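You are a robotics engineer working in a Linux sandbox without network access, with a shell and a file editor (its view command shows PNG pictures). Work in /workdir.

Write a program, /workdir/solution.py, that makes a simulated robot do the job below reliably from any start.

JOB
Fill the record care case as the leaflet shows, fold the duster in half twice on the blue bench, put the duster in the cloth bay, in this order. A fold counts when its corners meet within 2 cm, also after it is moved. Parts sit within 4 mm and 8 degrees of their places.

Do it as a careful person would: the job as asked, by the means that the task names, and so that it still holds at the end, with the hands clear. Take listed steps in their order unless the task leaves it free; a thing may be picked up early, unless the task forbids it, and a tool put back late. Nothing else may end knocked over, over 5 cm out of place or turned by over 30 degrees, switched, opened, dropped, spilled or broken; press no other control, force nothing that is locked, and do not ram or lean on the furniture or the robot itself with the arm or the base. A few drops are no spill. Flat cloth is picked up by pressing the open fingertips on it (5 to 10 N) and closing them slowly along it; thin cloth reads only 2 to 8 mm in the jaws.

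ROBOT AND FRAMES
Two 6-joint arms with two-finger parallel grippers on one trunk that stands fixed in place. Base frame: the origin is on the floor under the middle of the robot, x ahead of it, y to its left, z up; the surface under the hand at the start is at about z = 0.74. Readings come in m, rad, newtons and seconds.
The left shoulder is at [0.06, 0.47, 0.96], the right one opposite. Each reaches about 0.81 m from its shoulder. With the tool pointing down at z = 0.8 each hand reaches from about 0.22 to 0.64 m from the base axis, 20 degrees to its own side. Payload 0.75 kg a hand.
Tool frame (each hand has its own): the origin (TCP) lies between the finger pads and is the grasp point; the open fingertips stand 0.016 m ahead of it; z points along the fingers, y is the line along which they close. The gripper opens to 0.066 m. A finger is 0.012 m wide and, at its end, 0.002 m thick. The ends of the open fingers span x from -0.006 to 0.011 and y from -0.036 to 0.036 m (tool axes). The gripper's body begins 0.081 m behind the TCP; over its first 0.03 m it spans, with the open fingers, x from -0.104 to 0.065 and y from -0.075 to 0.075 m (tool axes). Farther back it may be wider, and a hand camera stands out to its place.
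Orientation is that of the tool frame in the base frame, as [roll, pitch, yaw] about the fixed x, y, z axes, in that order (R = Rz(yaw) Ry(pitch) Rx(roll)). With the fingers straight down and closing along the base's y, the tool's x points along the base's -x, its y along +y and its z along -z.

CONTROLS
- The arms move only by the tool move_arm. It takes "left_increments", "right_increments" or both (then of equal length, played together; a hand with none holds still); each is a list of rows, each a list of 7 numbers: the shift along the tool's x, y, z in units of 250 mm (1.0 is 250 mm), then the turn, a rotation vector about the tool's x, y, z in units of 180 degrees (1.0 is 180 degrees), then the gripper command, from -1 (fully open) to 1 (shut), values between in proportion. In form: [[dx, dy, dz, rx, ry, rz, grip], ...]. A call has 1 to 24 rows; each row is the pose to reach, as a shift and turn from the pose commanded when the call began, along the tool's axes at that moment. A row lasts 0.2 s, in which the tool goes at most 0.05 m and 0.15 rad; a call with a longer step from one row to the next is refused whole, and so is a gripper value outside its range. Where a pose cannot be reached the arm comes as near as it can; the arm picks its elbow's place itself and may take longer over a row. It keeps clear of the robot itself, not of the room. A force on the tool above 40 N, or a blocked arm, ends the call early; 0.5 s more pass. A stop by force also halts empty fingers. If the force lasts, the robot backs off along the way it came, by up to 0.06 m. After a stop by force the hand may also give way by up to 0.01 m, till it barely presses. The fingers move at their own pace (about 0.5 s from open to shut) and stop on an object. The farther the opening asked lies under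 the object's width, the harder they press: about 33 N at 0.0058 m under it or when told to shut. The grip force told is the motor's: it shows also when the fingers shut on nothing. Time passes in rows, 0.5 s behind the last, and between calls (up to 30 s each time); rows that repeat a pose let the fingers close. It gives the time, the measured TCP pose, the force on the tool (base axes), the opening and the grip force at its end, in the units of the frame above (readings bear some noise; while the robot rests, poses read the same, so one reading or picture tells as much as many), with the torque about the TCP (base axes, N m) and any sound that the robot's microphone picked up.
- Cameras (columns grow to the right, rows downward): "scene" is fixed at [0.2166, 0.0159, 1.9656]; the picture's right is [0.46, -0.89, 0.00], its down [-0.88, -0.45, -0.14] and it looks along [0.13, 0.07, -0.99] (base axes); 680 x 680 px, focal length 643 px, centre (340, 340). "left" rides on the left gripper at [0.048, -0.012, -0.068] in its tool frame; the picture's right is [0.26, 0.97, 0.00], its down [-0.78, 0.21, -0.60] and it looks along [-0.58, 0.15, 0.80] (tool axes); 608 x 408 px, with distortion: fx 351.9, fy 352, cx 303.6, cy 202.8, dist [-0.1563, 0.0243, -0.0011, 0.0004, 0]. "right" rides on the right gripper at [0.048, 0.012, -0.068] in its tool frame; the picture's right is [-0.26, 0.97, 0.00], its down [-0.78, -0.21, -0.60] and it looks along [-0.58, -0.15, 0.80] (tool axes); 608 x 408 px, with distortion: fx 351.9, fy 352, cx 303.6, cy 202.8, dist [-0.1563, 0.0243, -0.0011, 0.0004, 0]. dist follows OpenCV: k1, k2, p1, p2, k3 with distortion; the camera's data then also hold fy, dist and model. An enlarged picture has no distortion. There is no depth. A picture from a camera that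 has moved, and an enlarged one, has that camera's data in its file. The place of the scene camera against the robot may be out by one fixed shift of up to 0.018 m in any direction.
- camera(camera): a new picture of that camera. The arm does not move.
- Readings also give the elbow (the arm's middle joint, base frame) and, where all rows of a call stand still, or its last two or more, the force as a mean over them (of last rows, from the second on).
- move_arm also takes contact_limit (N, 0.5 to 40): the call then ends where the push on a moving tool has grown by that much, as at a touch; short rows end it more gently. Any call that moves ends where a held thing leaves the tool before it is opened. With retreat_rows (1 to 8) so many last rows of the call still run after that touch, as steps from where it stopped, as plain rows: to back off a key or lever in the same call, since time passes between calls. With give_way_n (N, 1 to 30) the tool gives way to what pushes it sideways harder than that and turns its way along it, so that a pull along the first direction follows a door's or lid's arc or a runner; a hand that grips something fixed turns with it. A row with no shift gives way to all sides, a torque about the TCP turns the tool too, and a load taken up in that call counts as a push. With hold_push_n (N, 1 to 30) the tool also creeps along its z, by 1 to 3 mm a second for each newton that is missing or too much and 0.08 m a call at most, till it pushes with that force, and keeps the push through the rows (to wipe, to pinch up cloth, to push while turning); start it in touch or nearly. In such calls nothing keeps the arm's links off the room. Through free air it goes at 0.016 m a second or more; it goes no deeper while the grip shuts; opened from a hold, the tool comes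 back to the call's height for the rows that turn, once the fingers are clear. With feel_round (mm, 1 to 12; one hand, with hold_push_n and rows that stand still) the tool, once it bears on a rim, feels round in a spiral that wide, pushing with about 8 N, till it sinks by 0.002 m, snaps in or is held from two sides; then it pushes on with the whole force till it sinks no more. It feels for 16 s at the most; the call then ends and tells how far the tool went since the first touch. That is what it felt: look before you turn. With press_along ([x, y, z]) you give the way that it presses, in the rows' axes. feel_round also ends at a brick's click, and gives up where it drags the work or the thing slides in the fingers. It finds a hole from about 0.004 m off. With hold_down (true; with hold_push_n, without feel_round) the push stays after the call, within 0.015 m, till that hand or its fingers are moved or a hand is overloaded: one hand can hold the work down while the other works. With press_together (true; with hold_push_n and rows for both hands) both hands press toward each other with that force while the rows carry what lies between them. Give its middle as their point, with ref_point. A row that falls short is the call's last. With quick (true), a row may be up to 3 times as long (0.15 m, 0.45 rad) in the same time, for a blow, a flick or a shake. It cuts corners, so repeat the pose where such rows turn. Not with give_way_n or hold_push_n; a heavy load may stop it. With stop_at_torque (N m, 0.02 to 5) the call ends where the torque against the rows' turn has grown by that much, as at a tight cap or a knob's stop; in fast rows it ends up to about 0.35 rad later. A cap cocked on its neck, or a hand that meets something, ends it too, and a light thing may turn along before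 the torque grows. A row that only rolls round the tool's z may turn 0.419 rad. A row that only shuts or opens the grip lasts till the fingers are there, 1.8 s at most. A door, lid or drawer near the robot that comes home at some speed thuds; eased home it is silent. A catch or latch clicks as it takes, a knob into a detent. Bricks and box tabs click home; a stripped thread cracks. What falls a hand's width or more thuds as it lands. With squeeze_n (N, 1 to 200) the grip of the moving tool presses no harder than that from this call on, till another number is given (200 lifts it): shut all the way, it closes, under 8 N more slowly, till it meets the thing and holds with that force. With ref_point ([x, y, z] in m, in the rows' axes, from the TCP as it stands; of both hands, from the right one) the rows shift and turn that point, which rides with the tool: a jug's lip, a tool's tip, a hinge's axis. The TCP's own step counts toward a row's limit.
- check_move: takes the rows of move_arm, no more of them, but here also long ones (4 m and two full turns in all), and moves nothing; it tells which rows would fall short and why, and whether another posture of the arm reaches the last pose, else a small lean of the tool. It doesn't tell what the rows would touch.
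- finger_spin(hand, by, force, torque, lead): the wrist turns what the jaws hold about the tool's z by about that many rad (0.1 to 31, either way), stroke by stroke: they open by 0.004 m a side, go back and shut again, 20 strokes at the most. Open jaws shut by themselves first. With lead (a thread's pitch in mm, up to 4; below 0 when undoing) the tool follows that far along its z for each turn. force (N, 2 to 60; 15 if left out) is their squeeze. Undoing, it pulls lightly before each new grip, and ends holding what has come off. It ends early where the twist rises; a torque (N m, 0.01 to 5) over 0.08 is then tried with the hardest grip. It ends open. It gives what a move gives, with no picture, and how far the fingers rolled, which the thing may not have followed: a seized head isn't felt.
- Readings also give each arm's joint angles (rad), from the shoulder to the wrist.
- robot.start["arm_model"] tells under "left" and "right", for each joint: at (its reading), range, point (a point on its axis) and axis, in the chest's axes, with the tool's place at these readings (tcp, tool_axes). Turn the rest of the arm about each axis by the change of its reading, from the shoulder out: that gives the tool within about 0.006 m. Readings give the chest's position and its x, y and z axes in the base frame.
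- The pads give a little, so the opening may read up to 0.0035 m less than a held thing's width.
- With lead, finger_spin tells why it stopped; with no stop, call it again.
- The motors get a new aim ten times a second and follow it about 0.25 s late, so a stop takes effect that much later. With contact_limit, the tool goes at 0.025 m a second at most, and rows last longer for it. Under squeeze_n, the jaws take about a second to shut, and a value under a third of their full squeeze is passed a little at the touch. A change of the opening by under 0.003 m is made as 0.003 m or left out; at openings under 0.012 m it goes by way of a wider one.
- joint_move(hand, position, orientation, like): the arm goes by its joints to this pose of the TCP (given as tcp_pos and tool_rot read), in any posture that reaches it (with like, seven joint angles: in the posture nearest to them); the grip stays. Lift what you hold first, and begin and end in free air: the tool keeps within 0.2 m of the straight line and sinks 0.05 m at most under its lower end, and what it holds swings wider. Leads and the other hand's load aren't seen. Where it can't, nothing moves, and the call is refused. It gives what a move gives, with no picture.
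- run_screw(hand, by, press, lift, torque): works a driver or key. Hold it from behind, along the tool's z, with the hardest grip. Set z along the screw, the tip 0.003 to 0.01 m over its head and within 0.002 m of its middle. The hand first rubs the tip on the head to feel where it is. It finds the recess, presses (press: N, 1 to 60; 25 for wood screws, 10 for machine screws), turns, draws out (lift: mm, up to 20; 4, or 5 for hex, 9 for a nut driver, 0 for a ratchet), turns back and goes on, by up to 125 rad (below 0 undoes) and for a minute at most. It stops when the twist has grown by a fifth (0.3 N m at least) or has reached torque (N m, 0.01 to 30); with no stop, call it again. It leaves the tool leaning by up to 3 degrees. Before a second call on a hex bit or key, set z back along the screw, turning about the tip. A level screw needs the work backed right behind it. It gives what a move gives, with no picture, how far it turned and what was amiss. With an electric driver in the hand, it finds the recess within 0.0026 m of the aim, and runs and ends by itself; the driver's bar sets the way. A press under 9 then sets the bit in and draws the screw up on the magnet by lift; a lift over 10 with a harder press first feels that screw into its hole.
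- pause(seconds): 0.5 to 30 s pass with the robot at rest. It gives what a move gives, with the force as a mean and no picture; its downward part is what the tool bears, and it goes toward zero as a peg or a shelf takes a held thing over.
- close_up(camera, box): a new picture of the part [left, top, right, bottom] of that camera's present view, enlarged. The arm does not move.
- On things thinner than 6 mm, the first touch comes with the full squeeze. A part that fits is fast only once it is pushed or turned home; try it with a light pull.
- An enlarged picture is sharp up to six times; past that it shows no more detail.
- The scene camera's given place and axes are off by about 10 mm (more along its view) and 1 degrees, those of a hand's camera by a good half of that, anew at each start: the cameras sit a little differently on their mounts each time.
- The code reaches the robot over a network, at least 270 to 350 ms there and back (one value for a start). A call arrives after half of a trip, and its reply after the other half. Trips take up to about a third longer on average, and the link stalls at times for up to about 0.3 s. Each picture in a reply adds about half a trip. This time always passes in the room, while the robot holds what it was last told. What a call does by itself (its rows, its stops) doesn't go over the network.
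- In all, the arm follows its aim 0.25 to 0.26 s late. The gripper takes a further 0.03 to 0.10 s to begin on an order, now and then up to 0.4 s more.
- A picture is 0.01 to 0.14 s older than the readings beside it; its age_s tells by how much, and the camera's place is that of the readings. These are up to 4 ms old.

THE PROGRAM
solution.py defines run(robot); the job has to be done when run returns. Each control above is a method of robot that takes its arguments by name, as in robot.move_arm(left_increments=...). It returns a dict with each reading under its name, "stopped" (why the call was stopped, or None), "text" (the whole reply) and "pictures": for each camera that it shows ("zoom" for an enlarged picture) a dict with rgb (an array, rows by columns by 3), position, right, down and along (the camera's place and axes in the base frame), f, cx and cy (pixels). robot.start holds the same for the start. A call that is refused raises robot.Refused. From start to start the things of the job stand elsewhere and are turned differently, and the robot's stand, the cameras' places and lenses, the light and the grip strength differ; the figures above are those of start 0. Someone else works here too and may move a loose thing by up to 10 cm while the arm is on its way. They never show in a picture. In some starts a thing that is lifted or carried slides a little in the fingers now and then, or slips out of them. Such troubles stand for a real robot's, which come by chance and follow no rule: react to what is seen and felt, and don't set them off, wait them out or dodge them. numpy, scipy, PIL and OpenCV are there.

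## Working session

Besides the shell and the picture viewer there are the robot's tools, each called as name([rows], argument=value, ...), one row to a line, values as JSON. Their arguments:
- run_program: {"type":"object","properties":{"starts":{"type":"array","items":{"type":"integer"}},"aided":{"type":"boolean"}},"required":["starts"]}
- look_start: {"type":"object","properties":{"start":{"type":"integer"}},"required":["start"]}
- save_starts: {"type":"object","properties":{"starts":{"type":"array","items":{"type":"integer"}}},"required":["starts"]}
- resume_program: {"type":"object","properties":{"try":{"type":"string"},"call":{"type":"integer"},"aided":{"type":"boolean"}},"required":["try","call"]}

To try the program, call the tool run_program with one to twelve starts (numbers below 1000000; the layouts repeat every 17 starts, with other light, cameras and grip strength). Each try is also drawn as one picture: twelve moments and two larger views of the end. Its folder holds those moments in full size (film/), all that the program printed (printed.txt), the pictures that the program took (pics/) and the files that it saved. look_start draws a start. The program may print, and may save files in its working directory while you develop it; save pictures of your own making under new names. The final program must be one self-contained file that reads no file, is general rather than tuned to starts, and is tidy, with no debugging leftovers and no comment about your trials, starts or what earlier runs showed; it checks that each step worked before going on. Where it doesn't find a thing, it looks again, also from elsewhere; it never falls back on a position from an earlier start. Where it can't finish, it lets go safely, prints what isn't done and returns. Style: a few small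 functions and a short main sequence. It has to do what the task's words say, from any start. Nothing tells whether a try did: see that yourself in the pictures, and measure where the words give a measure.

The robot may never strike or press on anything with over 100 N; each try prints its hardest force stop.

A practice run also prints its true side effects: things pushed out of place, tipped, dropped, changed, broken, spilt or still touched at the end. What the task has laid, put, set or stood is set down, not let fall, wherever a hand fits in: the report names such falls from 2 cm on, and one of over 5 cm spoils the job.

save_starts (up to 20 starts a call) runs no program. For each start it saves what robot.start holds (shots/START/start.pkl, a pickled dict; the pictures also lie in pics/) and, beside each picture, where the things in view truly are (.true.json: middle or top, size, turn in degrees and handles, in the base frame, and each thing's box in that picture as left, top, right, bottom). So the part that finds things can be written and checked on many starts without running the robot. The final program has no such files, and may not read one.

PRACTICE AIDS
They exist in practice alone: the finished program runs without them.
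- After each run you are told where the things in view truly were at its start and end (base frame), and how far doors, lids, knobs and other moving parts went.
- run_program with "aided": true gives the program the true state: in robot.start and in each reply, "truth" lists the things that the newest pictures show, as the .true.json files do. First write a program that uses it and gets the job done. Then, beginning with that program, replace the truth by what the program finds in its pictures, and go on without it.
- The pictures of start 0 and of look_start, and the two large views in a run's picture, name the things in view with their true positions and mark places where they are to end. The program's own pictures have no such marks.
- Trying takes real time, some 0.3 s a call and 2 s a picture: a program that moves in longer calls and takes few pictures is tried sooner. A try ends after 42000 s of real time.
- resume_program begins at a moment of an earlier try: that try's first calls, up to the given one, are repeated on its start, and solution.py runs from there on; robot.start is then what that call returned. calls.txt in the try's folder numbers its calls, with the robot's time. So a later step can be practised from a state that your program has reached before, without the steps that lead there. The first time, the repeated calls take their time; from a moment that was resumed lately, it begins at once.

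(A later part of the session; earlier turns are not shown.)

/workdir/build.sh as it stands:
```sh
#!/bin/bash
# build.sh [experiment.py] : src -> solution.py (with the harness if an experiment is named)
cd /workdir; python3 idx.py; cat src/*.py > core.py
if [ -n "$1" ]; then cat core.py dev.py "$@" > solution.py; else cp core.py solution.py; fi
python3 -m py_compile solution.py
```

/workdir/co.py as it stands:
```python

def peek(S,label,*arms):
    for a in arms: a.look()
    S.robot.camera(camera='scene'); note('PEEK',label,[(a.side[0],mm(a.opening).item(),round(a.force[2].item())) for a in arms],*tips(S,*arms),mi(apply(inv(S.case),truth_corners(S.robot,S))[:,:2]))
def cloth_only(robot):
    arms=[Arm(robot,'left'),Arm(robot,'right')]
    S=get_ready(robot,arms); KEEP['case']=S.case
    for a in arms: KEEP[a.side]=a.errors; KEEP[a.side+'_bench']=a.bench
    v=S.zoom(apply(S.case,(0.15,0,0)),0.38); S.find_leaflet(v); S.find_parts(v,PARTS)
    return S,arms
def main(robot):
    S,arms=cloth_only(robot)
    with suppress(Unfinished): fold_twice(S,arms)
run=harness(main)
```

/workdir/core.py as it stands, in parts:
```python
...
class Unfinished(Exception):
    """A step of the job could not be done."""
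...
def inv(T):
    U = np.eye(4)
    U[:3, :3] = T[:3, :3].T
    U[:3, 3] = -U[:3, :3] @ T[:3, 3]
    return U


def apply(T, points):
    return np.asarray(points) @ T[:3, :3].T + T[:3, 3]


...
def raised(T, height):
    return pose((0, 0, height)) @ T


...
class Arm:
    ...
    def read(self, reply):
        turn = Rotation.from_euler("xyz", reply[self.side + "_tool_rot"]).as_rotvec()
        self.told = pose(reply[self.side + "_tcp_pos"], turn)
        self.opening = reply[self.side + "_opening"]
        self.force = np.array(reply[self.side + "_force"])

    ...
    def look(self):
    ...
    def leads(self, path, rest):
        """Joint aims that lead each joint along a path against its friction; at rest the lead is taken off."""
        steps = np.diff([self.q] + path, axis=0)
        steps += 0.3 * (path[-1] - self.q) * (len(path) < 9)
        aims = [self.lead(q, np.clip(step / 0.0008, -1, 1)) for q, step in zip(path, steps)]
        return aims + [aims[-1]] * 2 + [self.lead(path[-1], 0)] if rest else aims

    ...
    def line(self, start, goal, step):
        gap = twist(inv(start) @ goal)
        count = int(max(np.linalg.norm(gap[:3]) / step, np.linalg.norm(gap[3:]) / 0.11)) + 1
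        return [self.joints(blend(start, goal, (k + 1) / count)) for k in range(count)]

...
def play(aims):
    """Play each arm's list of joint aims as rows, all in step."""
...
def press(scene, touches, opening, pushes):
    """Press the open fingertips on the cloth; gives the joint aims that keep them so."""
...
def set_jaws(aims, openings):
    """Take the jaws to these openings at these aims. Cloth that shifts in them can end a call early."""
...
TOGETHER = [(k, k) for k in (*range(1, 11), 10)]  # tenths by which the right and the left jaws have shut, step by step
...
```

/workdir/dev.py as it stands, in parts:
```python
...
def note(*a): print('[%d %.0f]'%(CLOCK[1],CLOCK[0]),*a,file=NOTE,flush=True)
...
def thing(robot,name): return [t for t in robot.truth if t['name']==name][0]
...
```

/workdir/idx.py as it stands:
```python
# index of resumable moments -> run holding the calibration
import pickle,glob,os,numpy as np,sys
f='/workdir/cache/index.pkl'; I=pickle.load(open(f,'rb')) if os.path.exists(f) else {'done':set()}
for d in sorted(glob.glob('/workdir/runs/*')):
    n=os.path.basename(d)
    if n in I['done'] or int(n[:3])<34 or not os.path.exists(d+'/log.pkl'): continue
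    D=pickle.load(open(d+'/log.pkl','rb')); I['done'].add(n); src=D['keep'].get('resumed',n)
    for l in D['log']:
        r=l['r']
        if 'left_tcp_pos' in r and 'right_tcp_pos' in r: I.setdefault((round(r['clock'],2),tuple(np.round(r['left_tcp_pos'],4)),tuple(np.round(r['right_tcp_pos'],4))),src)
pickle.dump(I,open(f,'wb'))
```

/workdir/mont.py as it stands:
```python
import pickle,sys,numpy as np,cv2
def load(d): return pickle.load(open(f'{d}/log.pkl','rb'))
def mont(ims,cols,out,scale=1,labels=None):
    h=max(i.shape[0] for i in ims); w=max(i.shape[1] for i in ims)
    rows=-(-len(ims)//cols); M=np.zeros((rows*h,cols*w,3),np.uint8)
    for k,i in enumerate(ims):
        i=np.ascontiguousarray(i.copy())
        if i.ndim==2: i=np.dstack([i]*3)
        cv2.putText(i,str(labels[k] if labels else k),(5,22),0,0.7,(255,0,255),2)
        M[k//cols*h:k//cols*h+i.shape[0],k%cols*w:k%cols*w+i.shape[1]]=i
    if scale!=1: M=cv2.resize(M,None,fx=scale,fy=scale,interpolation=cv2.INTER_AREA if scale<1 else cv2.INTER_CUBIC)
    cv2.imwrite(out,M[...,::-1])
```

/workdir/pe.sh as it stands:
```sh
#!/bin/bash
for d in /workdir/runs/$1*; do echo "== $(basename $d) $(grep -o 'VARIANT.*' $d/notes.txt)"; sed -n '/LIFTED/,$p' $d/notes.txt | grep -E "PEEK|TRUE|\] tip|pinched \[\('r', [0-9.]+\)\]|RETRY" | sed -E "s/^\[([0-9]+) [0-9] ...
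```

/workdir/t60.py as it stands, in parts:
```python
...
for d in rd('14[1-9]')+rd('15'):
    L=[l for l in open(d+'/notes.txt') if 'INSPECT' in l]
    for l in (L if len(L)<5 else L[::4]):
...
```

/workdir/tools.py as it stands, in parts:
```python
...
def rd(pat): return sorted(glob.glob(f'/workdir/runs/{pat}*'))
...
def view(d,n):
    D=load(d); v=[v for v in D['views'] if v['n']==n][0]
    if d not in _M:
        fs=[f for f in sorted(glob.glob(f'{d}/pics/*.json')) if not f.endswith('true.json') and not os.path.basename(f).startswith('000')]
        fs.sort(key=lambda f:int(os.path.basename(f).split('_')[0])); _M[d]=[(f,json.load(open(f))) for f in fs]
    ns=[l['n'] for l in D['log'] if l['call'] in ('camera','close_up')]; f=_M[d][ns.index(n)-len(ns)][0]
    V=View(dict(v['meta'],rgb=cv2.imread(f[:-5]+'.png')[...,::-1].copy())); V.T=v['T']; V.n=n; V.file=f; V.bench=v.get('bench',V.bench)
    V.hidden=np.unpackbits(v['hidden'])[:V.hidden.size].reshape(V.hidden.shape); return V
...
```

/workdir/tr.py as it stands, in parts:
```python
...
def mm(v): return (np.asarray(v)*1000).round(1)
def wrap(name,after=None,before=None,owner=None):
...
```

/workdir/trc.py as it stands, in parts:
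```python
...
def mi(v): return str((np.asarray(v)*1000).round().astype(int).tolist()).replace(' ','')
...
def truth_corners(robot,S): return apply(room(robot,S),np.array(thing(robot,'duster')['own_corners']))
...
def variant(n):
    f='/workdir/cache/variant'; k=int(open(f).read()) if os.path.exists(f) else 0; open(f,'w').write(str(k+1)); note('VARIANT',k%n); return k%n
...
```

```bash
cd /workdir; sed -n '/^def pinch/,$p' runs/152_start167/solution.py | sed -n '/^SECOND_FOLD=SECOND/,$p' | head -40; ./pe.sh 152 | grep -E "==|PEEK|released" | awk '/==/{k=0} {k++; if (k<=6) print}' | cut -c1-125
```

```text
SECOND_FOLD=SECOND_FOLD._replace(pushes=(25,14),opening=0.056)
def brief(S,label,*arms):
    S.zoom(apply(S.case,(0.03,0.3,0)),0.18); c=apply(inv(S.case),truth_corners(S.robot,S))[:,:2]
    for a in arms: a.look()
    note('PEEK',label,[(a.side[0],mm(a.opening).item(),round(a.force[2].item())) for a in arms],'far',mi(c[0]),mi(c[3]-c[0]),'near',mi(c[1]),mi(c[2]-c[1]))
_pinch=pinch; V=[0]
def pinch(scene,touches,opening,pushes,creep=0):
    if opening<0.042: return _pinch(scene,touches,opening,pushes,creep)
    right,left=touches
    aims=press(scene,touches,opening,pushes)
    for o in np.linspace(opening,0.024,8)[1:]: set_jaws(aims,o)
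    brief(scene,'half',right,left)
    if V[0]==0:
        rows={arm:arm.leads(arm.line(arm.T,raised(arm.T,0.002),0.001),True) for arm in touches}
        with suppress(Retry): play(rows)
        aims={arm:r[-1] for arm,r in rows.items()}
        note('PEEK eased',*tips(scene,right,left)); brief(scene,'eased',right,left)
    for o in (0.019,0.014,0.009,0.004,0,0): set_jaws(aims,o)
    carry({arm: [present_touch(arm, touch[3]) + (0, 0, 0.01, 0, 0, 0)] for arm, touch in touches.items()}, 0.004)
    note('pinched',[(a.side[0],mm(a.opening).item()) for a in touches]); brief(scene,'shut',right,left)
def _ft(S,arms): V[0]=variant(2)
wrap('fold_twice',before=_ft)
wrap('stow',lambda r,S,arms: note('DONE'))
run=harness(run)
== 152_start167 VARIANT 1
361 released [[180,372,2],[-118,367,2],[-119,369,1],[181,370,1]] d [298 299 2 2 299 300] top 0.747
384 PEEK half [r 23.5 28 l 23.1 22] far [164,372] [2,-3] near [-99,367] [0,2]
396 PEEK shut [r 1.9 -2 l 9.0 -1] far [162,359] [10,-8] near [-91,363] [0,2]
411 released [[-135,375,1],[-121,367,3],[-178,273,-6],[-177,276,-12]] d [ 16 111 108 110 108 7] top 0.768
== 152_start168 VARIANT 0
345 released [[187,372,2],[-111,374,1],[-113,372,1],[185,371,1]] d [298 300 2 3 296 298] top 0.75
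370 PEEK half [r 22.4 24 l 22.8 22] far [171,369] [-1,0] near [-94,374] [-2,0]
371 PEEK eased [35,241,3] [37,361,3]
374 PEEK eased [r 22.4 1 l 22.0 -5] far [171,369] [-1,0] near [-94,374] [-2,0]
384 PEEK shut [r 2.4 0 l 4.8 -2] far [171,367] [-1,0] near [-95,374] [-2,0]
== 152_start169 VARIANT 0
336 released [[178,369,2],[-120,365,1],[-122,363,1],[177,367,1]] d [298 300 2 3 297 299] top 0.748
362 PEEK half [r 24.0 26 l 24.0 22] far [164,366] [-1,0] near [-102,366] [-2,-1]
363 PEEK eased [30,232,4] [31,356,4]
366 PEEK eased [r 22.8 0 l 23.2 -1] far [164,363] [-1,-1] near [-101,367] [-2,0]
376 PEEK shut [r 1.6 0 l 2.8 -1] far [164,345] [-1,0] near [-78,382] [-22,-9]
== 152_start170 VARIANT 1
370 released [[185,369,2],[-113,370,1],[-114,369,1],[185,369,1]] d [298 299 1 1 298 299] top 0.749
394 PEEK half [r 23.8 28 l 23.0 20] far [171,364] [-1,0] near [-92,374] [-1,-1]
405 PEEK shut [r 2.0 0 l 3.1 -1] far [164,355] [3,1] near [-79,382] [-16,-8]
420 released [[-122,372,1],[-115,388,3],[-128,380,2],[-127,371,2]] d [18 10 5 15 21 9] top 0.757
467 released [[4,179,26],[17,178,31],[5,180,39],[0,179,33]] d [14 13 8 15 17 8] top 0.796
== 152_start171 VARIANT 0
355 released [[182,377,2],[-116,369,2],[-116,369,1],[183,376,1]] d [298 298 2 1 299 299] top 0.749
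378 PEEK half [r 23.8 26 l 23.2 17] far [166,373] [2,-1] near [-97,370] [0,1]
379 PEEK eased [36,239,4] [36,360,5]
382 PEEK eased [r 21.4 -2 l 23.8 -7] far [168,372] [2,-1] near [-97,370] [0,1]
392 PEEK shut [r 2.2 -2 l 2.7 -2] far [166,375] [1,-1] near [-72,382] [-22,-9]
== 152_start172 VARIANT 1
351 released [[184,374,2],[-115,370,1],[-116,368,1],[182,373,1]] d [299 300 2 2 297 298] top 0.752
377 PEEK half [r 24.2 24 l 22.9 22] far [166,374] [0,-1] near [-97,370] [-2,0]
389 PEEK shut [r 1.8 -3 l 2.3 0] far [143,377] [15,-8] near [-88,372] [-4,-1]
405 released [[-87,395,1],[-111,404,1],[-127,395,1],[-129,368,1]] d [26 40 50 18 40 27] top 0.769
453 released [[76,123,7],[62,150,7],[55,169,7],[36,170,7]] d [30 51 62 20 33 19] top 0.77
== 152_start173 VARIANT 0
312 released [[182,374,2],[-117,369,2],[-117,370,1],[181,372,1]] d [299 299 2 1 298 298] top 0.749
339 PEEK half [r 23.8 25 l 23.5 21] far [165,372] [0,0] near [-99,369] [-2,1]
340 PEEK eased [34,237,3] [36,360,2]
343 PEEK eased [r 24.1 -4 l 23.1 -1] far [165,372] [0,-1] near [-98,370] [-2,1]
353 PEEK shut [r 2.0 -3 l 3.1 0] far [151,370] [15,-14] near [-99,369] [-1,1]
== 152_start174 VARIANT 1
378 released [[184,373,2],[-114,367,1],[-117,361,1],[182,372,1]] d [298 301 2 7 296 299] top 0.754
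402 PEEK half [r 23.9 27 l 23.6 21] far [167,370] [-2,1] near [-96,368] [-3,-4]
414 PEEK shut [r 2.3 -1 l 2.5 -3] far [147,374] [18,-12] near [-83,373] [-15,-11]
429 released [[-118,368,1],[-111,392,1],[-127,383,1],[-124,361,1]] d [25 17 9 18 34 22] top 0.755
== 152_start175 VARIANT 0
382 released [[182,374,2],[-117,374,1],[-119,371,1],[180,371,1]] d [299 301 4 4 297 299] top 0.753
407 PEEK half [r 23.9 29 l 23.2 19] far [163,373] [0,-1] near [-99,373] [-3,-1]
408 PEEK eased [32,242,5] [32,362,1]
411 PEEK eased [r 22.3 -3 l 22.6 0] far [163,372] [-1,-1] near [-100,381] [-2,0]
421 PEEK shut [r 2.2 0 l 2.5 -2] far [140,392] [19,-15] near [-89,378] [-14,-5]
== 152_start176 VARIANT 0
330 released [[180,376,2],[-117,372,1],[-120,371,1],[179,375,1]] d [297 300 2 3 296 299] top 0.75
353 PEEK half [r 22.4 27 l 23.4 18] far [163,372] [0,-2] near [-100,371] [-2,1]
354 PEEK eased [29,242,7] [33,362,5]
357 PEEK eased [r 24.4 0 l 23.8 -1] far [164,369] [1,-2] near [-100,376] [-2,1]
367 PEEK shut [r 2.3 -2 l 2.5 0] far [164,367] [0,-1] near [-96,372] [-3,0]
== 152_start177 VARIANT 1
280 released [[180,564,2],[-116,556,1],[-119,555,1],[179,563,1]] d [296 299 2 3 295 298] top 0.75
304 PEEK half [r 23.8 28 l 23.4 22] far [166,559] [-1,0] near [-95,563] [-1,1]
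315 PEEK shut [r 1.7 -2 l 2.6 -3] far [142,559] [18,-16] near [-86,561] [-15,-9]
331 released [[-98,559,1],[-116,576,1],[-130,570,1],[-124,523,1]] d [25 34 44 15 54 47] top 0.772
380 released [[53,157,7],[42,171,11],[36,179,14],[29,179,9]] d [18 29 33 10 15 9] top 0.77
== 152_start178 VARIANT 1
332 released [[183,372,2],[-115,369,1],[-114,372,1],[185,368,1]] d [298 297 5 3 300 299] top 0.752
357 PEEK half [r 23.2 27 l 24.0 22] far [170,370] [2,-3] near [-95,369] [1,2]
369 PEEK shut [r 1.6 -1 l 10.0 -2] far [164,355] [10,-6] near [-88,373] [1,2]
385 released [[-126,339,1],[-117,377,1],[-161,250,0],[14,279,1]] d [ 39 96 152 134 164 177] top 0.776
```

```bash
cd /workdir; cat > pj.py <<'E'
# pj.py cols run:n,n ... : enlarged jaws region of hand pictures, upright
import sys
from tools import *
ims=[];lab=[]
for a in sys.argv[2:]:
    r,ns=a.split(':'); d=rd(r)[-1]
    for n in eval(ns+','):
        im=view(d,n).rgb[40:230,215:485][::-1,::-1]; ims.append(cv2.resize(np.clip(im*1.25,0,255).astype(np.uint8),None,fx=1.4,fy=1.4,interpolation=cv2.INTER_CUBIC)); lab.append('%s:%d'%(r[9:],n))
mont(ims,int(sys.argv[1]),'v/a.png',labels=lab,scale=1)
E
python3 pj.py 4 152_start168:370,384 152_start176:353,367 152_start167:384,396 152_start178:357,369 152_start169:362,376 152_start171:378,392 152_start172:377,389 152_start173:339,353
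```

```text
(no output)
```

View /workdir/v/a.png

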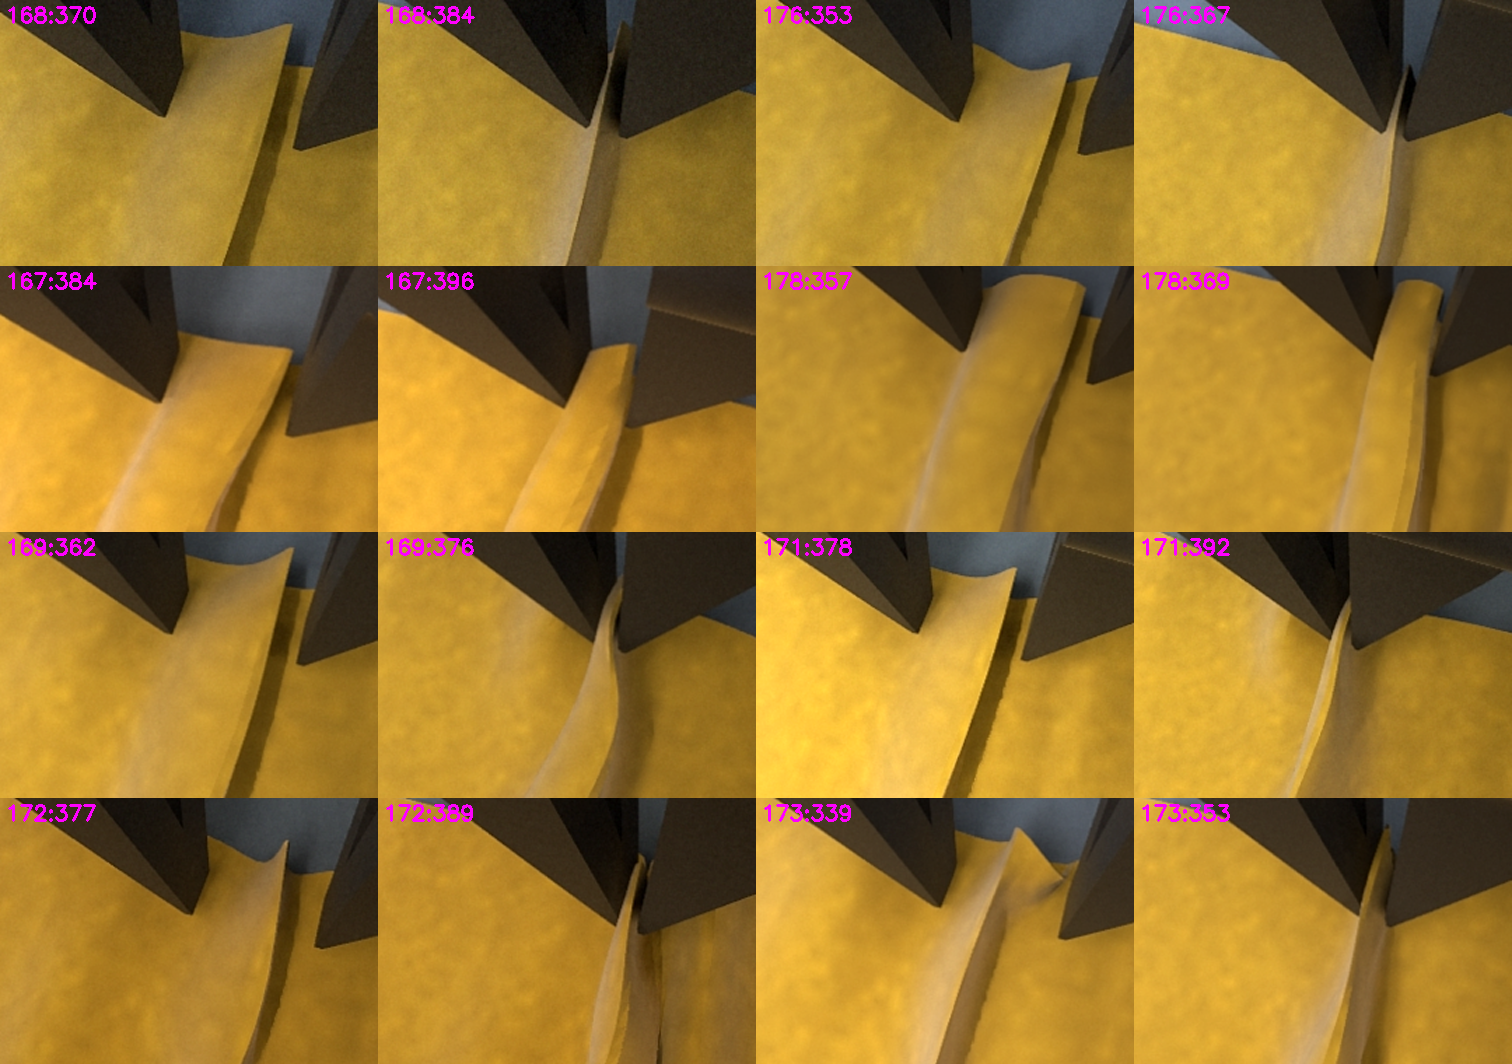

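```bash
cd /workdir; cat > t66.py <<'E'
from tools import *
import re,sys
for d in sum([rd(p) for p in sys.argv[1:]],[]):
    if not os.path.exists(d+'/notes.txt'): continue
    t=open(d+'/notes.txt').read(); m=re.findall(r"pinched \[\('r', ([\d.]+)\), \('l', ([\d.]+).*?LIFTED (\S+) (\S+) (\S+).*?TRUE released (\S+) d \[(.*?)\] top (\S+)",t,re.S)
    if len(m)<2: continue
    r,l,tr,tl,h,c,dd,top=m[1]; tr,tl,h,c=[np.array(eval(x)) for x in (tr,tl,h,c)]
    f=lambda v:str(v.tolist()).replace(' ','')
    print(d.split('/')[-1].replace('start',''),'max %3d'%max(map(int,dd.split())),r,l,'w',(tl-tr)[1],'hang y',f((h-tl)[[0,3,2,1],1]),'z',f(-(h-tl)[[0,3,2,1],2]),'| x',f(c[[0,3,2,1],0]),'y',f(c[[0,3,2,1],1]%190+190),top)
E
python3 t66.py 152 143 144 149 | sort -k3 -n | awk 'NR%3==0 || $3>12'
```

```text
143_111 max   4 2.3 3.4 w 122 hang y [10,13,15,14] z [134,134,135,131] | x [-129,-130,-132,-132] y [192,192,192,191] 0.753
144_122 max   4 1.6 3.2 w 123 hang y [8,13,9,9] z [135,135,136,131] | x [-122,-123,-124,-125] y [191,192,192,191] 0.758
144_116 max   5 2.1 3.0 w 122 hang y [16,16,18,21] z [132,133,134,127] | x [-131,-132,-134,-134] y [379,379,377,375] 0.753
143_106 max   6 1.6 4.6 w 119 hang y [9,14,12,7] z [133,135,136,133] | x [-129,-133,-134,-134] y [377,376,376,375] 0.76
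149_144 max   6 2.4 4.6 w 121 hang y [12,16,17,12] z [134,135,136,131] | x [-127,-132,-133,-132] y [378,375,377,375] 0.753
149_141 max   7 1.6 2.4 w 114 hang y [1,5,5,-8] z [130,135,136,132] | x [-129,-133,-135,-133] y [372,370,369,369] 0.76
144_118 max   8 2.3 2.5 w 118 hang y [21,18,17,20] z [129,134,135,126] | x [-132,-136,-137,-136] y [373,368,368,366] 0.753
143_110 max   9 2.3 2.7 w 126 hang y [19,16,19,19] z [130,133,134,129] | x [-125,-130,-130,-130] y [192,377,196,194] 0.756
152_171 max  13 2.2 2.7 w 123 hang y [11,8,10,21] z [131,138,140,113] | x [-118,-124,-128,-116] y [194,190,191,195] 0.754
149_139 max  14 1.7 2.5 w 115 hang y [17,23,22,26] z [122,117,135,116] | x [-125,-115,-128,-124] y [377,195,191,191] 0.764
144_121 max  16 1.6 3.3 w 116 hang y [12,10,13,22] z [132,135,135,114] | x [-121,-125,-126,-111] y [197,195,192,198] 0.76
152_168 max  17 2.4 4.8 w 121 hang y [19,17,17,19] z [133,138,139,131] | x [-114,-129,-128,-125] y [196,378,194,194] 0.754
152_175 max  19 2.2 2.5 w 120 hang y [28,16,17,28] z [118,132,132,111] | x [-116,-130,-130,-115] y [196,373,378,195] 0.763
152_170 max  21 2.0 3.1 w 120 hang y [0,4,15,27] z [134,137,136,116] | x [-122,-127,-128,-115] y [372,371,190,198] 0.757
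149_147 max  23 2.5 2.0 w 116 hang y [13,13,18,20] z [128,134,134,114] | x [-123,-129,-130,-109] y [375,371,377,192] 0.767
152_173 max  24 2.0 3.1 w 124 hang y [17,2,13,14] z [119,136,135,128] | x [-114,-128,-132,-132] y [375,357,191,379] 0.768
149_136 max  26 1.5 2.0 w 118 hang y [13,12,6,16] z [125,126,151,129] | x [-124,-122,-145,-129] y [192,192,369,378] 0.77
152_169 max  30 1.6 2.8 w 125 hang y [-6,-8,6,20] z [133,136,139,114] | x [-121,-129,-133,-116] y [369,365,194,202] 0.763
152_174 max  34 2.3 2.5 w 122 hang y [-2,-6,15,29] z [130,136,135,113] | x [-118,-124,-127,-111] y [368,361,193,202] 0.755
144_126 max  46 1.6 3.0 w 121 hang y [30,14,12,10] z [110,134,136,132] | x [-78,-118,-119,-117] y [214,198,194,193] 0.763
143_105 max  50 2.4 2.6 w 124 hang y [36,16,16,16] z [106,133,135,124] | x [-88,-131,-132,-131] y [220,194,197,194] 0.76
149_146 max  50 2.2 2.4 w 116 hang y [39,20,21,23] z [108,130,134,125] | x [-83,-112,-125,-125] y [223,207,198,195] 0.762
152_172 max  50 1.8 2.3 w 120 hang y [21,5,15,29] z [113,134,134,115] | x [-87,-129,-127,-111] y [205,368,205,214] 0.769
149_138 max  53 2.3 3.0 w 117 hang y [38,22,21,24] z [110,136,136,128] | x [-82,-127,-127,-128] y [220,196,197,194] 0.76
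149_140 max  53 1.9 2.3 w 115 hang y [23,-4,25,27] z [107,134,132,122] | x [-86,-130,-129,-128] y [207,368,193,192] 0.762
152_177 max  54 1.7 2.6 w 119 hang y [24,4,16,27] z [105,132,134,117] | x [-98,-124,-130,-116] y [369,333,190,196] 0.772
144_124 max  94 1.9 1.9 w 118 hang y [1,-55,-62,5] z [134,158,158,130] | x [-129,-175,-175,-131] y [378,296,298,366] 0.774
144_120 max 100 2.2 1.7 w 119 hang y [34,-20,-26,21] z [115,155,155,130] | x [-110,-161,-162,-127] y [204,308,318,374] 0.767
152_167 max 111 1.9 9.0 w 127 hang y [6,-88,-59,10] z [135,157,157,119] | x [-135,-177,-178,-121] y [375,276,273,367] 0.768
144_119 max 115 2.2 1.9 w 119 hang y [32,-34,-38,15] z [116,155,155,129] | x [-101,-169,-169,-120] y [214,311,317,375] 0.768
152_178 max 177 1.6 10.0 w 120 hang y [-6,-74,-91,16] z [135,157,157,121] | x [-126,14,-161,-117] y [339,279,250,377] 0.776
```

```bash
cd /workdir
cat > e72.py <<'E'

SECOND_FOLD=SECOND_FOLD._replace(pushes=(25,14),closing=TOGETHER)
def brief(S,label,*arms):
    S.robot.camera(camera='scene'); c=apply(inv(S.case),truth_corners(S.robot,S))[:,:2]
    for a in arms: a.look()
    note('PEEK',label,[(a.side[0],mm(a.opening).item(),round(a.force[2].item())) for a in arms],'far',mi(c[0]),mi(c[3]-c[0]),'near',mi(c[1]),mi(c[2]-c[1]),thing(S.robot,'duster')['top_z'])
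_pinch=pinch; N=[0]
def pinch(scene,touches,opening,pushes,closing,creep=0):
    if opening<0.042: return _pinch(scene,touches,opening,pushes,closing,creep)
    right,left=touches; wide,to,again=[(0.058,0.048,0.036),(0.058,0.042,0.032)][variant(2)]; N[0]+=1
    aims=press(scene,touches,wide,pushes)
    for o in np.linspace(wide,to,2+int((wide-to)/0.0045))[1:]: set_jaws(aims,(o,o))
    with suppress(Retry): play({arm:arm.leads(arm.line(arm.T,raised(arm.T,0.03),0.005),True) for arm in touches})
    brief(scene,'wave',left); global duster_moved; duster_moved=lambda S:False
    _pinch(scene,touches,again,pushes,closing)
    brief(scene,'shut',left)
def _f(r,*a):
    if N[0]: raise Unfinished('enough')
wrap('fold',_f)
E
echo 0 > cache/variant; ./build.sh tr.py trc.py e72.py co.py
```

```text
(no output)
```

run_program(starts=[1701,1702,1704,1706,1707,1708], aided=true)

```text
start 1701: the program ran to its end; ended at 390 s after 166 calls; force stops 0; side effects: none; picture: runs/158_start1701/film.png
truly, at the start (base frame, m): wash bottle middle [0.651, -0.145, 0.788], turned -109.0 degrees; stylus fluid bottle middle [0.596, -0.24, 0.771], turned -86.0 degrees; stylus brush middle [0.539, -0.373, 0.761], turned -102.0 degrees; record weight middle [0.619, -0.073, 0.762], turned -94.0 degrees; single adapter middle [0.542, -0.129, 0.754], turned -108.0 degrees; bubble level middle [0.643, -0.209, 0.753], turned -93.0 degrees; record brush middle [0.581, 0.018, 0.755], turned -45.0 degrees; spare stylus pod middle [0.547, -0.258, 0.756], turned -78.0 degrees; duster middle [0.47, 0.271, 0.742], its own corners [[0.301, 0.39, 0.741], [0.341, 0.115, 0.741], [0.637, 0.146, 0.741], [0.594, 0.438, 0.741]], 98% lying open; blue bench top [0.625, 0.1,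 0.74], turned -90.0 degrees; cloth bay top [0.4, -0.071, 0.746], turned -90.0 degrees; record care case middle [0.4, -0.155, 0.755], turned -90.0 degrees
truly, at the end (base frame, m): wash bottle middle [0.651, -0.145, 0.788], turned -109.0 degrees; stylus fluid bottle middle [0.596, -0.24, 0.771], turned -86.0 degrees; stylus brush middle [0.539, -0.373, 0.761], turned -102.0 degrees; record weight middle [0.619, -0.073, 0.762], turned -94.0 degrees; single adapter middle [0.542, -0.129, 0.754], turned -108.0 degrees; bubble level middle [0.643, -0.209, 0.753], turned -93.0 degrees; record brush middle [0.581, 0.018, 0.755], turned -45.0 degrees; spare stylus pod middle [0.547, -0.258, 0.756], turned -78.0 degrees; duster middle [0.338, 0.154, 0.744], its own corners [[0.272, 0.228, 0.741], [0.271, 0.226, 0.744], [0.265, 0.226, 0.742], [0.27, 0.222, 0.741]], 27% lying open; blue bench top [0.625, 0.1, 0.74], turned -90.0 degrees; cloth bay top [0.4, -0.071, 0.746], turned -90.0 degrees

start 1702: the program ran to its end; ended at 409 s after 167 calls; force stops 0; side effects: none; picture: runs/158_start1702/film.png
truly, at the start (base frame, m): wash bottle middle [0.595, -0.103, 0.788], turned -98.0 degrees; stylus fluid bottle middle [0.651, -0.127, 0.771], turned -69.0 degrees; stylus brush middle [0.581, -0.349, 0.761], turned -61.0 degrees; record weight middle [0.64, -0.028, 0.762], turned -97.0 degrees; single adapter middle [0.561, -0.18, 0.754], turned -74.0 degrees; bubble level middle [0.638, -0.187, 0.753], turned -108.0 degrees; record brush middle [0.568, 0.007, 0.755], turned -88.0 degrees; spare stylus pod middle [0.586, -0.261, 0.756], turned -70.0 degrees; duster middle [0.47, 0.271, 0.742], its own corners [[0.301, 0.39, 0.741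], [0.341, 0.115, 0.741], [0.637, 0.146, 0.741], [0.594, 0.439, 0.741]], 98% lying open; blue bench top [0.625, 0.1, 0.74], turned -90.0 degrees; cloth bay top [0.4, -0.071, 0.746], turned -90.0 degrees; record care case middle [0.4, -0.155, 0.755], turned -90.0 degrees
truly, at the end (base frame, m): wash bottle middle [0.595, -0.103, 0.788], turned -98.0 degrees; stylus fluid bottle middle [0.651, -0.127, 0.771], turned -69.0 degrees; stylus brush middle [0.581, -0.349, 0.761], turned -61.0 degrees; record weight middle [0.64, -0.028, 0.762], turned -97.0 degrees; single adapter middle [0.561, -0.18, 0.754], turned -74.0 degrees; bubble level middle [0.638, -0.187, 0.753], turned -108.0 degrees; record brush middle [0.568, 0.007, 0.755], turned -88.0 degrees; spare stylus pod middle [0.586, -0.261, 0.756], turned -70.0 degrees; duster middle [0.345, 0.151, 0.742], its own corners [[0.272, 0.218, 0.741], [0.27, 0.217, 0.743], [0.269, 0.218, 0.742], [0.271, 0.216, 0.741]], 27% lying open; blue bench top [0.625, 0.1, 0.74], turned -90.0 degrees; cloth bay top [0.4, -0.071, 0.746], turned -90.0 degrees

start 1704: the program ran to its end; ended at 422 s after 172 calls; force stops 0; side effects: none; picture: runs/158_start1704/film.png
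truly, at the start (base frame, m): wash bottle middle [0.652, -0.155, 0.788], turned -71.0 degrees; stylus fluid bottle middle [0.706, -0.163, 0.771], turned -68.0 degrees; stylus brush middle [0.587, -0.321, 0.761], turned -76.0 degrees; record weight middle [0.635, -0.062, 0.762], turned -55.0 degrees; single adapter middle [0.554, -0.172, 0.754], turned -95.0 degrees; record brush middle [0.542, -0.004, 0.755], turned -98.0 degrees; spare stylus pod middle [0.63, -0.255, 0.756], turned -56.0 degrees; duster middle [0.47, 0.271, 0.742], its own corners [[0.301, 0.39, 0.741], [0.341, 0.115, 0.741], [0.637, 0.146, 0.741], [0.594, 0.438, 0.741]], 98% lying open; blue bench top [0.625, 0.1, 0.74], turned -90.0 degrees; cloth bay top [0.4, -0.071, 0.746], turned -90.0 degrees; record care case middle [0.4, -0.155, 0.755], turned -90.0 degrees
truly, at the end (base frame, m): wash bottle middle [0.652, -0.155, 0.788], turned -71.0 degrees; stylus fluid bottle middle [0.706, -0.163, 0.771], turned -68.0 degrees; stylus brush middle [0.587, -0.321, 0.761], turned -76.0 degrees; record weight middle [0.635, -0.062, 0.762], turned -55.0 degrees; single adapter middle [0.554, -0.172, 0.754], turned -95.0 degrees; bubble level middle [0.549, -0.273, 0.753], turned -105.0 degrees; record brush middle [0.542, -0.004, 0.755], turned -98.0 degrees; spare stylus pod middle [0.63, -0.255, 0.756], turned -56.0 degrees; duster middle [0.325, 0.115, 0.749], its own corners [[0.268, 0.211, 0.741], [0.267, 0.216, 0.742], [0.213, 0.019, 0.722], [0.329, 0.142, 0.741]], 33% lying open; blue bench top [0.625, 0.1, 0.74], turned -90.0 degrees; cloth bay top [0.4, -0.071, 0.746], turned -90.0 degrees

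start 1706: the program ran to its end; ended at 393 s after 169 calls; force stops 0; side effects: none; picture: runs/158_start1706/film.png
truly, at the start (base frame, m): wash bottle middle [0.654, -0.119, 0.788], turned -104.0 degrees; stylus fluid bottle middle [0.691, -0.204, 0.771], turned -108.0 degrees; stylus brush middle [0.551, -0.305, 0.761], turned -102.0 degrees; record weight middle [0.633, -0.049, 0.762], turned -87.0 degrees; single adapter middle [0.566, -0.147, 0.754], turned -69.0 degrees; bubble level middle [0.608, -0.239, 0.753], turned -111.0 degrees; record brush middle [0.545, -0.042, 0.755], turned -100.0 degrees; spare stylus pod middle [0.548, -0.225, 0.756], turned -54.0 degrees; duster middle [0.47, 0.271, 0.742], its own corners [[0.301, 0.39, 0.741], [0.341, 0.115, 0.741], [0.637, 0.146, 0.741], [0.594, 0.438, 0.741]], 98% lying open; blue bench top [0.625, 0.1, 0.74], turned -90.0 degrees; cloth bay top [0.4, -0.071, 0.746], turned -90.0 degrees; record care case middle [0.4, -0.155, 0.755], turned -90.0 degrees
truly, at the end (base frame, m): wash bottle middle [0.654, -0.119, 0.788], turned -104.0 degrees; stylus fluid bottle middle [0.691, -0.204, 0.771], turned -108.0 degrees; stylus brush middle [0.551, -0.305, 0.761], turned -102.0 degrees; record weight middle [0.633, -0.049, 0.762], turned -87.0 degrees; single adapter middle [0.566, -0.147, 0.754], turned -69.0 degrees; bubble level middle [0.608, -0.239, 0.753], turned -111.0 degrees; record brush middle [0.545, -0.042, 0.755], turned -100.0 degrees; spare stylus pod middle [0.548, -0.225, 0.756], turned -54.0 degrees; duster middle [0.33, 0.136, 0.743], its own corners [[0.268, 0.22, 0.741], [0.267, 0.214, 0.741], [0.217, 0.131, 0.733], [0.221, 0.122, 0.729]], 31% lying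 open; blue bench top [0.625, 0.1, 0.74], turned -90.0 degrees; cloth bay top [0.4, -0.071, 0.746], turned -90.0 degrees

start 1707: the program ran to its end; ended at 413 s after 168 calls; force stops 0; side effects: none; picture: runs/158_start1707/film.png
truly, at the start (base frame, m): wash bottle middle [0.683, -0.301, 0.788], turned -70.0 degrees; stylus fluid bottle middle [0.623, -0.301, 0.771], turned -59.0 degrees; stylus brush middle [0.65, -0.492, 0.761], turned -99.0 degrees; record weight middle [0.635, -0.212, 0.762], turned -78.0 degrees; single adapter middle [0.541, -0.311, 0.754], turned -95.0 degrees; bubble level middle [0.613, -0.451, 0.753], turned -89.0 degrees; record brush middle [0.543, -0.22, 0.755], turned -88.0 degrees; spare stylus pod middle [0.684, -0.413, 0.756], turned -61.0 degrees; duster middle [0.47, 0.071, 0.742], its own corners [[0.301, 0.19, 0.741], [0.341, -0.085, 0.741], [0.637, -0.054, 0.741], [0.594, 0.238, 0.741]], 98% lying open; blue bench top [0.625, -0.1, 0.74], turned -90.0 degrees; cloth bay top [0.4, -0.271, 0.746], turned -90.0 degrees; record care case middle [0.4, -0.355, 0.755], turned -90.0 degrees
truly, at the end (base frame, m): wash bottle middle [0.683, -0.301, 0.788], turned -70.0 degrees; stylus fluid bottle middle [0.623, -0.301, 0.771], turned -59.0 degrees; stylus brush middle [0.65, -0.492, 0.761], turned -99.0 degrees; record weight middle [0.635, -0.212, 0.762], turned -78.0 degrees; single adapter middle [0.541, -0.311, 0.754], turned -95.0 degrees; bubble level middle [0.613, -0.451, 0.753], turned -89.0 degrees; record brush middle [0.543, -0.22, 0.755], turned -88.0 degrees; spare stylus pod middle [0.684, -0.413, 0.756], turned -61.0 degrees; duster middle [0.341, 0.141, 0.742], its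 own corners [[0.272, 0.213, 0.741], [0.27, 0.209, 0.744], [0.27, 0.211, 0.742], [0.271, 0.213, 0.741]], 25% lying open; blue bench top [0.625, -0.1, 0.74], turned -90.0 degrees; cloth bay top [0.4, -0.271, 0.746], turned -90.0 degrees; record care case middle [0.4, -0.355, 0.755], turned -90.0 degrees

start 1708: the program ran to its end; ended at 390 s after 171 calls; force stops 0; side effects: none; picture: runs/158_start1708/film.png
truly, at the start (base frame, m): wash bottle middle [0.616, -0.142, 0.788], turned -70.0 degrees; stylus fluid bottle middle [0.6, -0.244, 0.771], turned -57.0 degrees; record weight middle [0.55, -0.088, 0.762], turned -85.0 degrees; single adapter middle [0.551, -0.167, 0.754], turned -82.0 degrees; bubble level middle [0.548, -0.248, 0.753], turned -85.0 degrees; record brush middle [0.567, 0.009, 0.755], turned -91.0 degrees; spare stylus pod middle [0.62, -0.322, 0.756], turned -108.0 degrees; duster middle [0.47, 0.271, 0.742], its own corners [[0.301, 0.39, 0.741], [0.341, 0.115, 0.741], [0.637, 0.146, 0.741], [0.594, 0.438, 0.741]], 98% lying open; blue bench top [0.625, 0.1, 0.74], turned -90.0 degrees; cloth bay top [0.4, -0.071, 0.746], turned -90.0 degrees; record care case middle [0.4, -0.155, 0.755], turned -90.0 degrees; leaflet middle [0.765, -0.087, 0.873], turned -93.0 degrees
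truly, at the end (base frame, m): wash bottle middle [0.616, -0.142, 0.788], turned -70.0 degrees; stylus fluid bottle middle [0.6, -0.244, 0.771], turned -57.0 degrees; stylus brush middle [0.507, -0.371, 0.761], turned -93.0 degrees; record weight middle [0.55, -0.088, 0.762], turned -85.0 degrees; single adapter middle [0.551, -0.167, 0.754], turned -82.0 degrees; bubble level middle [0.548, -0.248, 0.753], turned -85.0 degrees; record brush middle [0.567, 0.009, 0.755], turned -91.0 degrees; spare stylus pod middle [0.62, -0.322, 0.756], turned -108.0 degrees; duster middle [0.347, 0.149, 0.742], its own corners [[0.274, 0.212, 0.741], [0.271, 0.216, 0.742], [0.269, 0.217, 0.741], [0.27, 0.206, 0.741]], 27% lying open; blue bench top [0.625, 0.1, 0.74], turned -90.0 degrees; cloth bay top [0.4, -0.071, 0.746], turned -90.0 degrees
```

```bash
cd /workdir; ./pe.sh 158; python3 t66.py 158; grep -h -E "Error" runs/158*/notes.txt | cut -c1-150 | head
```

```text
== 158_start1701 VARIANT 0
108 released [[182,369,2],[-116,369,2],[-116,371,1],[183,368,1]] d [298 298 2 2 299 299] top 0.747
128 PEEK wave [l 46.7 0] far [179,365] [1,-1] near [-110,370] [0,2] 0.752
150 PEEK shut [l 2.0 -1] far [166,366] [4,-2] near [-94,373] [0,2] 0.766
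166 released [[-128,383,1],[-129,381,4],[-135,381,2],[-130,377,1]] d [4 7 6 6 5 6] top 0.757
== 158_start1702 VARIANT 1
108 released [[184,369,2],[-114,372,1],[-116,370,1],[182,368,1]] d [298 300 2 3 296 298] top 0.75
129 PEEK wave [l 42.4 -1] far [179,363] [-1,0] near [-102,372] [-2,-1] 0.76
151 PEEK shut [l 4.6 0] far [170,362] [0,0] near [-95,370] [-2,-1] 0.763
167 released [[-128,373,1],[-130,372,3],[-131,373,2],[-129,371,1]] d [3 3 2 2 2 3] top 0.753
== 158_start1704 VARIANT 0
113 released [[181,371,2],[-117,368,2],[-117,369,1],[182,369,1]] d [298 298 2 1 299 299] top 0.75
133 PEEK wave [l 47.1 0] far [178,365] [0,-1] near [-110,369] [0,2] 0.754
156 PEEK shut [l 1.5 -1] far [166,356] [13,-8] near [-98,364] [-16,-6] 0.761
172 released [[-132,366,1],[-133,371,2],[-187,174,-18],[-71,297,1]] d [ 5 201 92 205 97 170] top 0.78
== 158_start1706 VARIANT 0
110 released [[182,376,2],[-117,368,1],[-116,370,1],[183,374,1]] d [299 298 2 2 300 299] top 0.75
130 PEEK wave [l 46.3 -1] far [176,371] [1,-1] near [-110,368] [0,2] 0.753
153 PEEK shut [l 1.8 -2] far [165,372] [8,-4] near [-99,358] [-2,1] 0.766
169 released [[-132,375,1],[-133,369,1],[-183,286,-7],[-179,277,-11]] d [ 6 103 109 97 104 11] top 0.767
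== 158_start1707 VARIANT 1
108 released [[177,565,2],[-119,553,2],[-120,553,1],[176,564,1]] d [296 297 2 1 295 296] top 0.745
129 PEEK wave [l 43.2 -8] far [169,559] [0,-1] near [-112,553] [-1,-1] 0.759
152 PEEK shut [l 3.8 -2] far [161,559] [1,0] near [-96,563] [-3,-1] 0.765
168 released [[-128,568,1],[-130,564,4],[-130,566,2],[-129,568,1]] d [5 3 1 3 5 2] top 0.752
== 158_start1708 VARIANT 1
110 released [[183,372,2],[-115,369,2],[-115,368,1],[184,369,1]] d [298 298 3 1 299 299] top 0.752
132 PEEK wave [l 40.3 -6] far [176,369] [1,-2] near [-103,370] [-1,1] 0.76
155 PEEK shut [l 2.3 0] far [167,358] [2,-1] near [-94,369] [-1,0] 0.767
171 released [[-126,367,1],[-129,371,2],[-131,372,1],[-130,361,1]] d [ 5 7 7 2 10 11] top 0.756
158_1701 max   7 2.0 2.0 w 123 hang y [14,15,20,18] z [127,127,131,124] | x [-128,-130,-135,-129] y [193,377,191,191] 0.757
158_1702 max   3 2.3 4.6 w 123 hang y [20,18,18,18] z [132,134,135,130] | x [-128,-129,-131,-130] y [373,371,373,372] 0.753
158_1704 max 205 2.3 1.5 w 119 hang y [6,-83,-92,5] z [135,155,155,131] | x [-132,-71,-187,-133] y [366,297,364,371] 0.78
158_1706 max 109 2.0 1.8 w 125 hang y [21,-62,-60,21] z [127,156,156,127] | x [-132,-179,-183,-133] y [375,277,286,369] 0.767
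158_1707 max   5 4.3 3.8 w 123 hang y [11,13,11,14] z [134,135,135,125] | x [-128,-129,-130,-130] y [378,378,376,374] 0.752
158_1708 max  11 2.3 2.3 w 121 hang y [4,1,11,16] z [131,135,135,127] | x [-126,-130,-131,-129] y [367,361,372,371] 0.756
```

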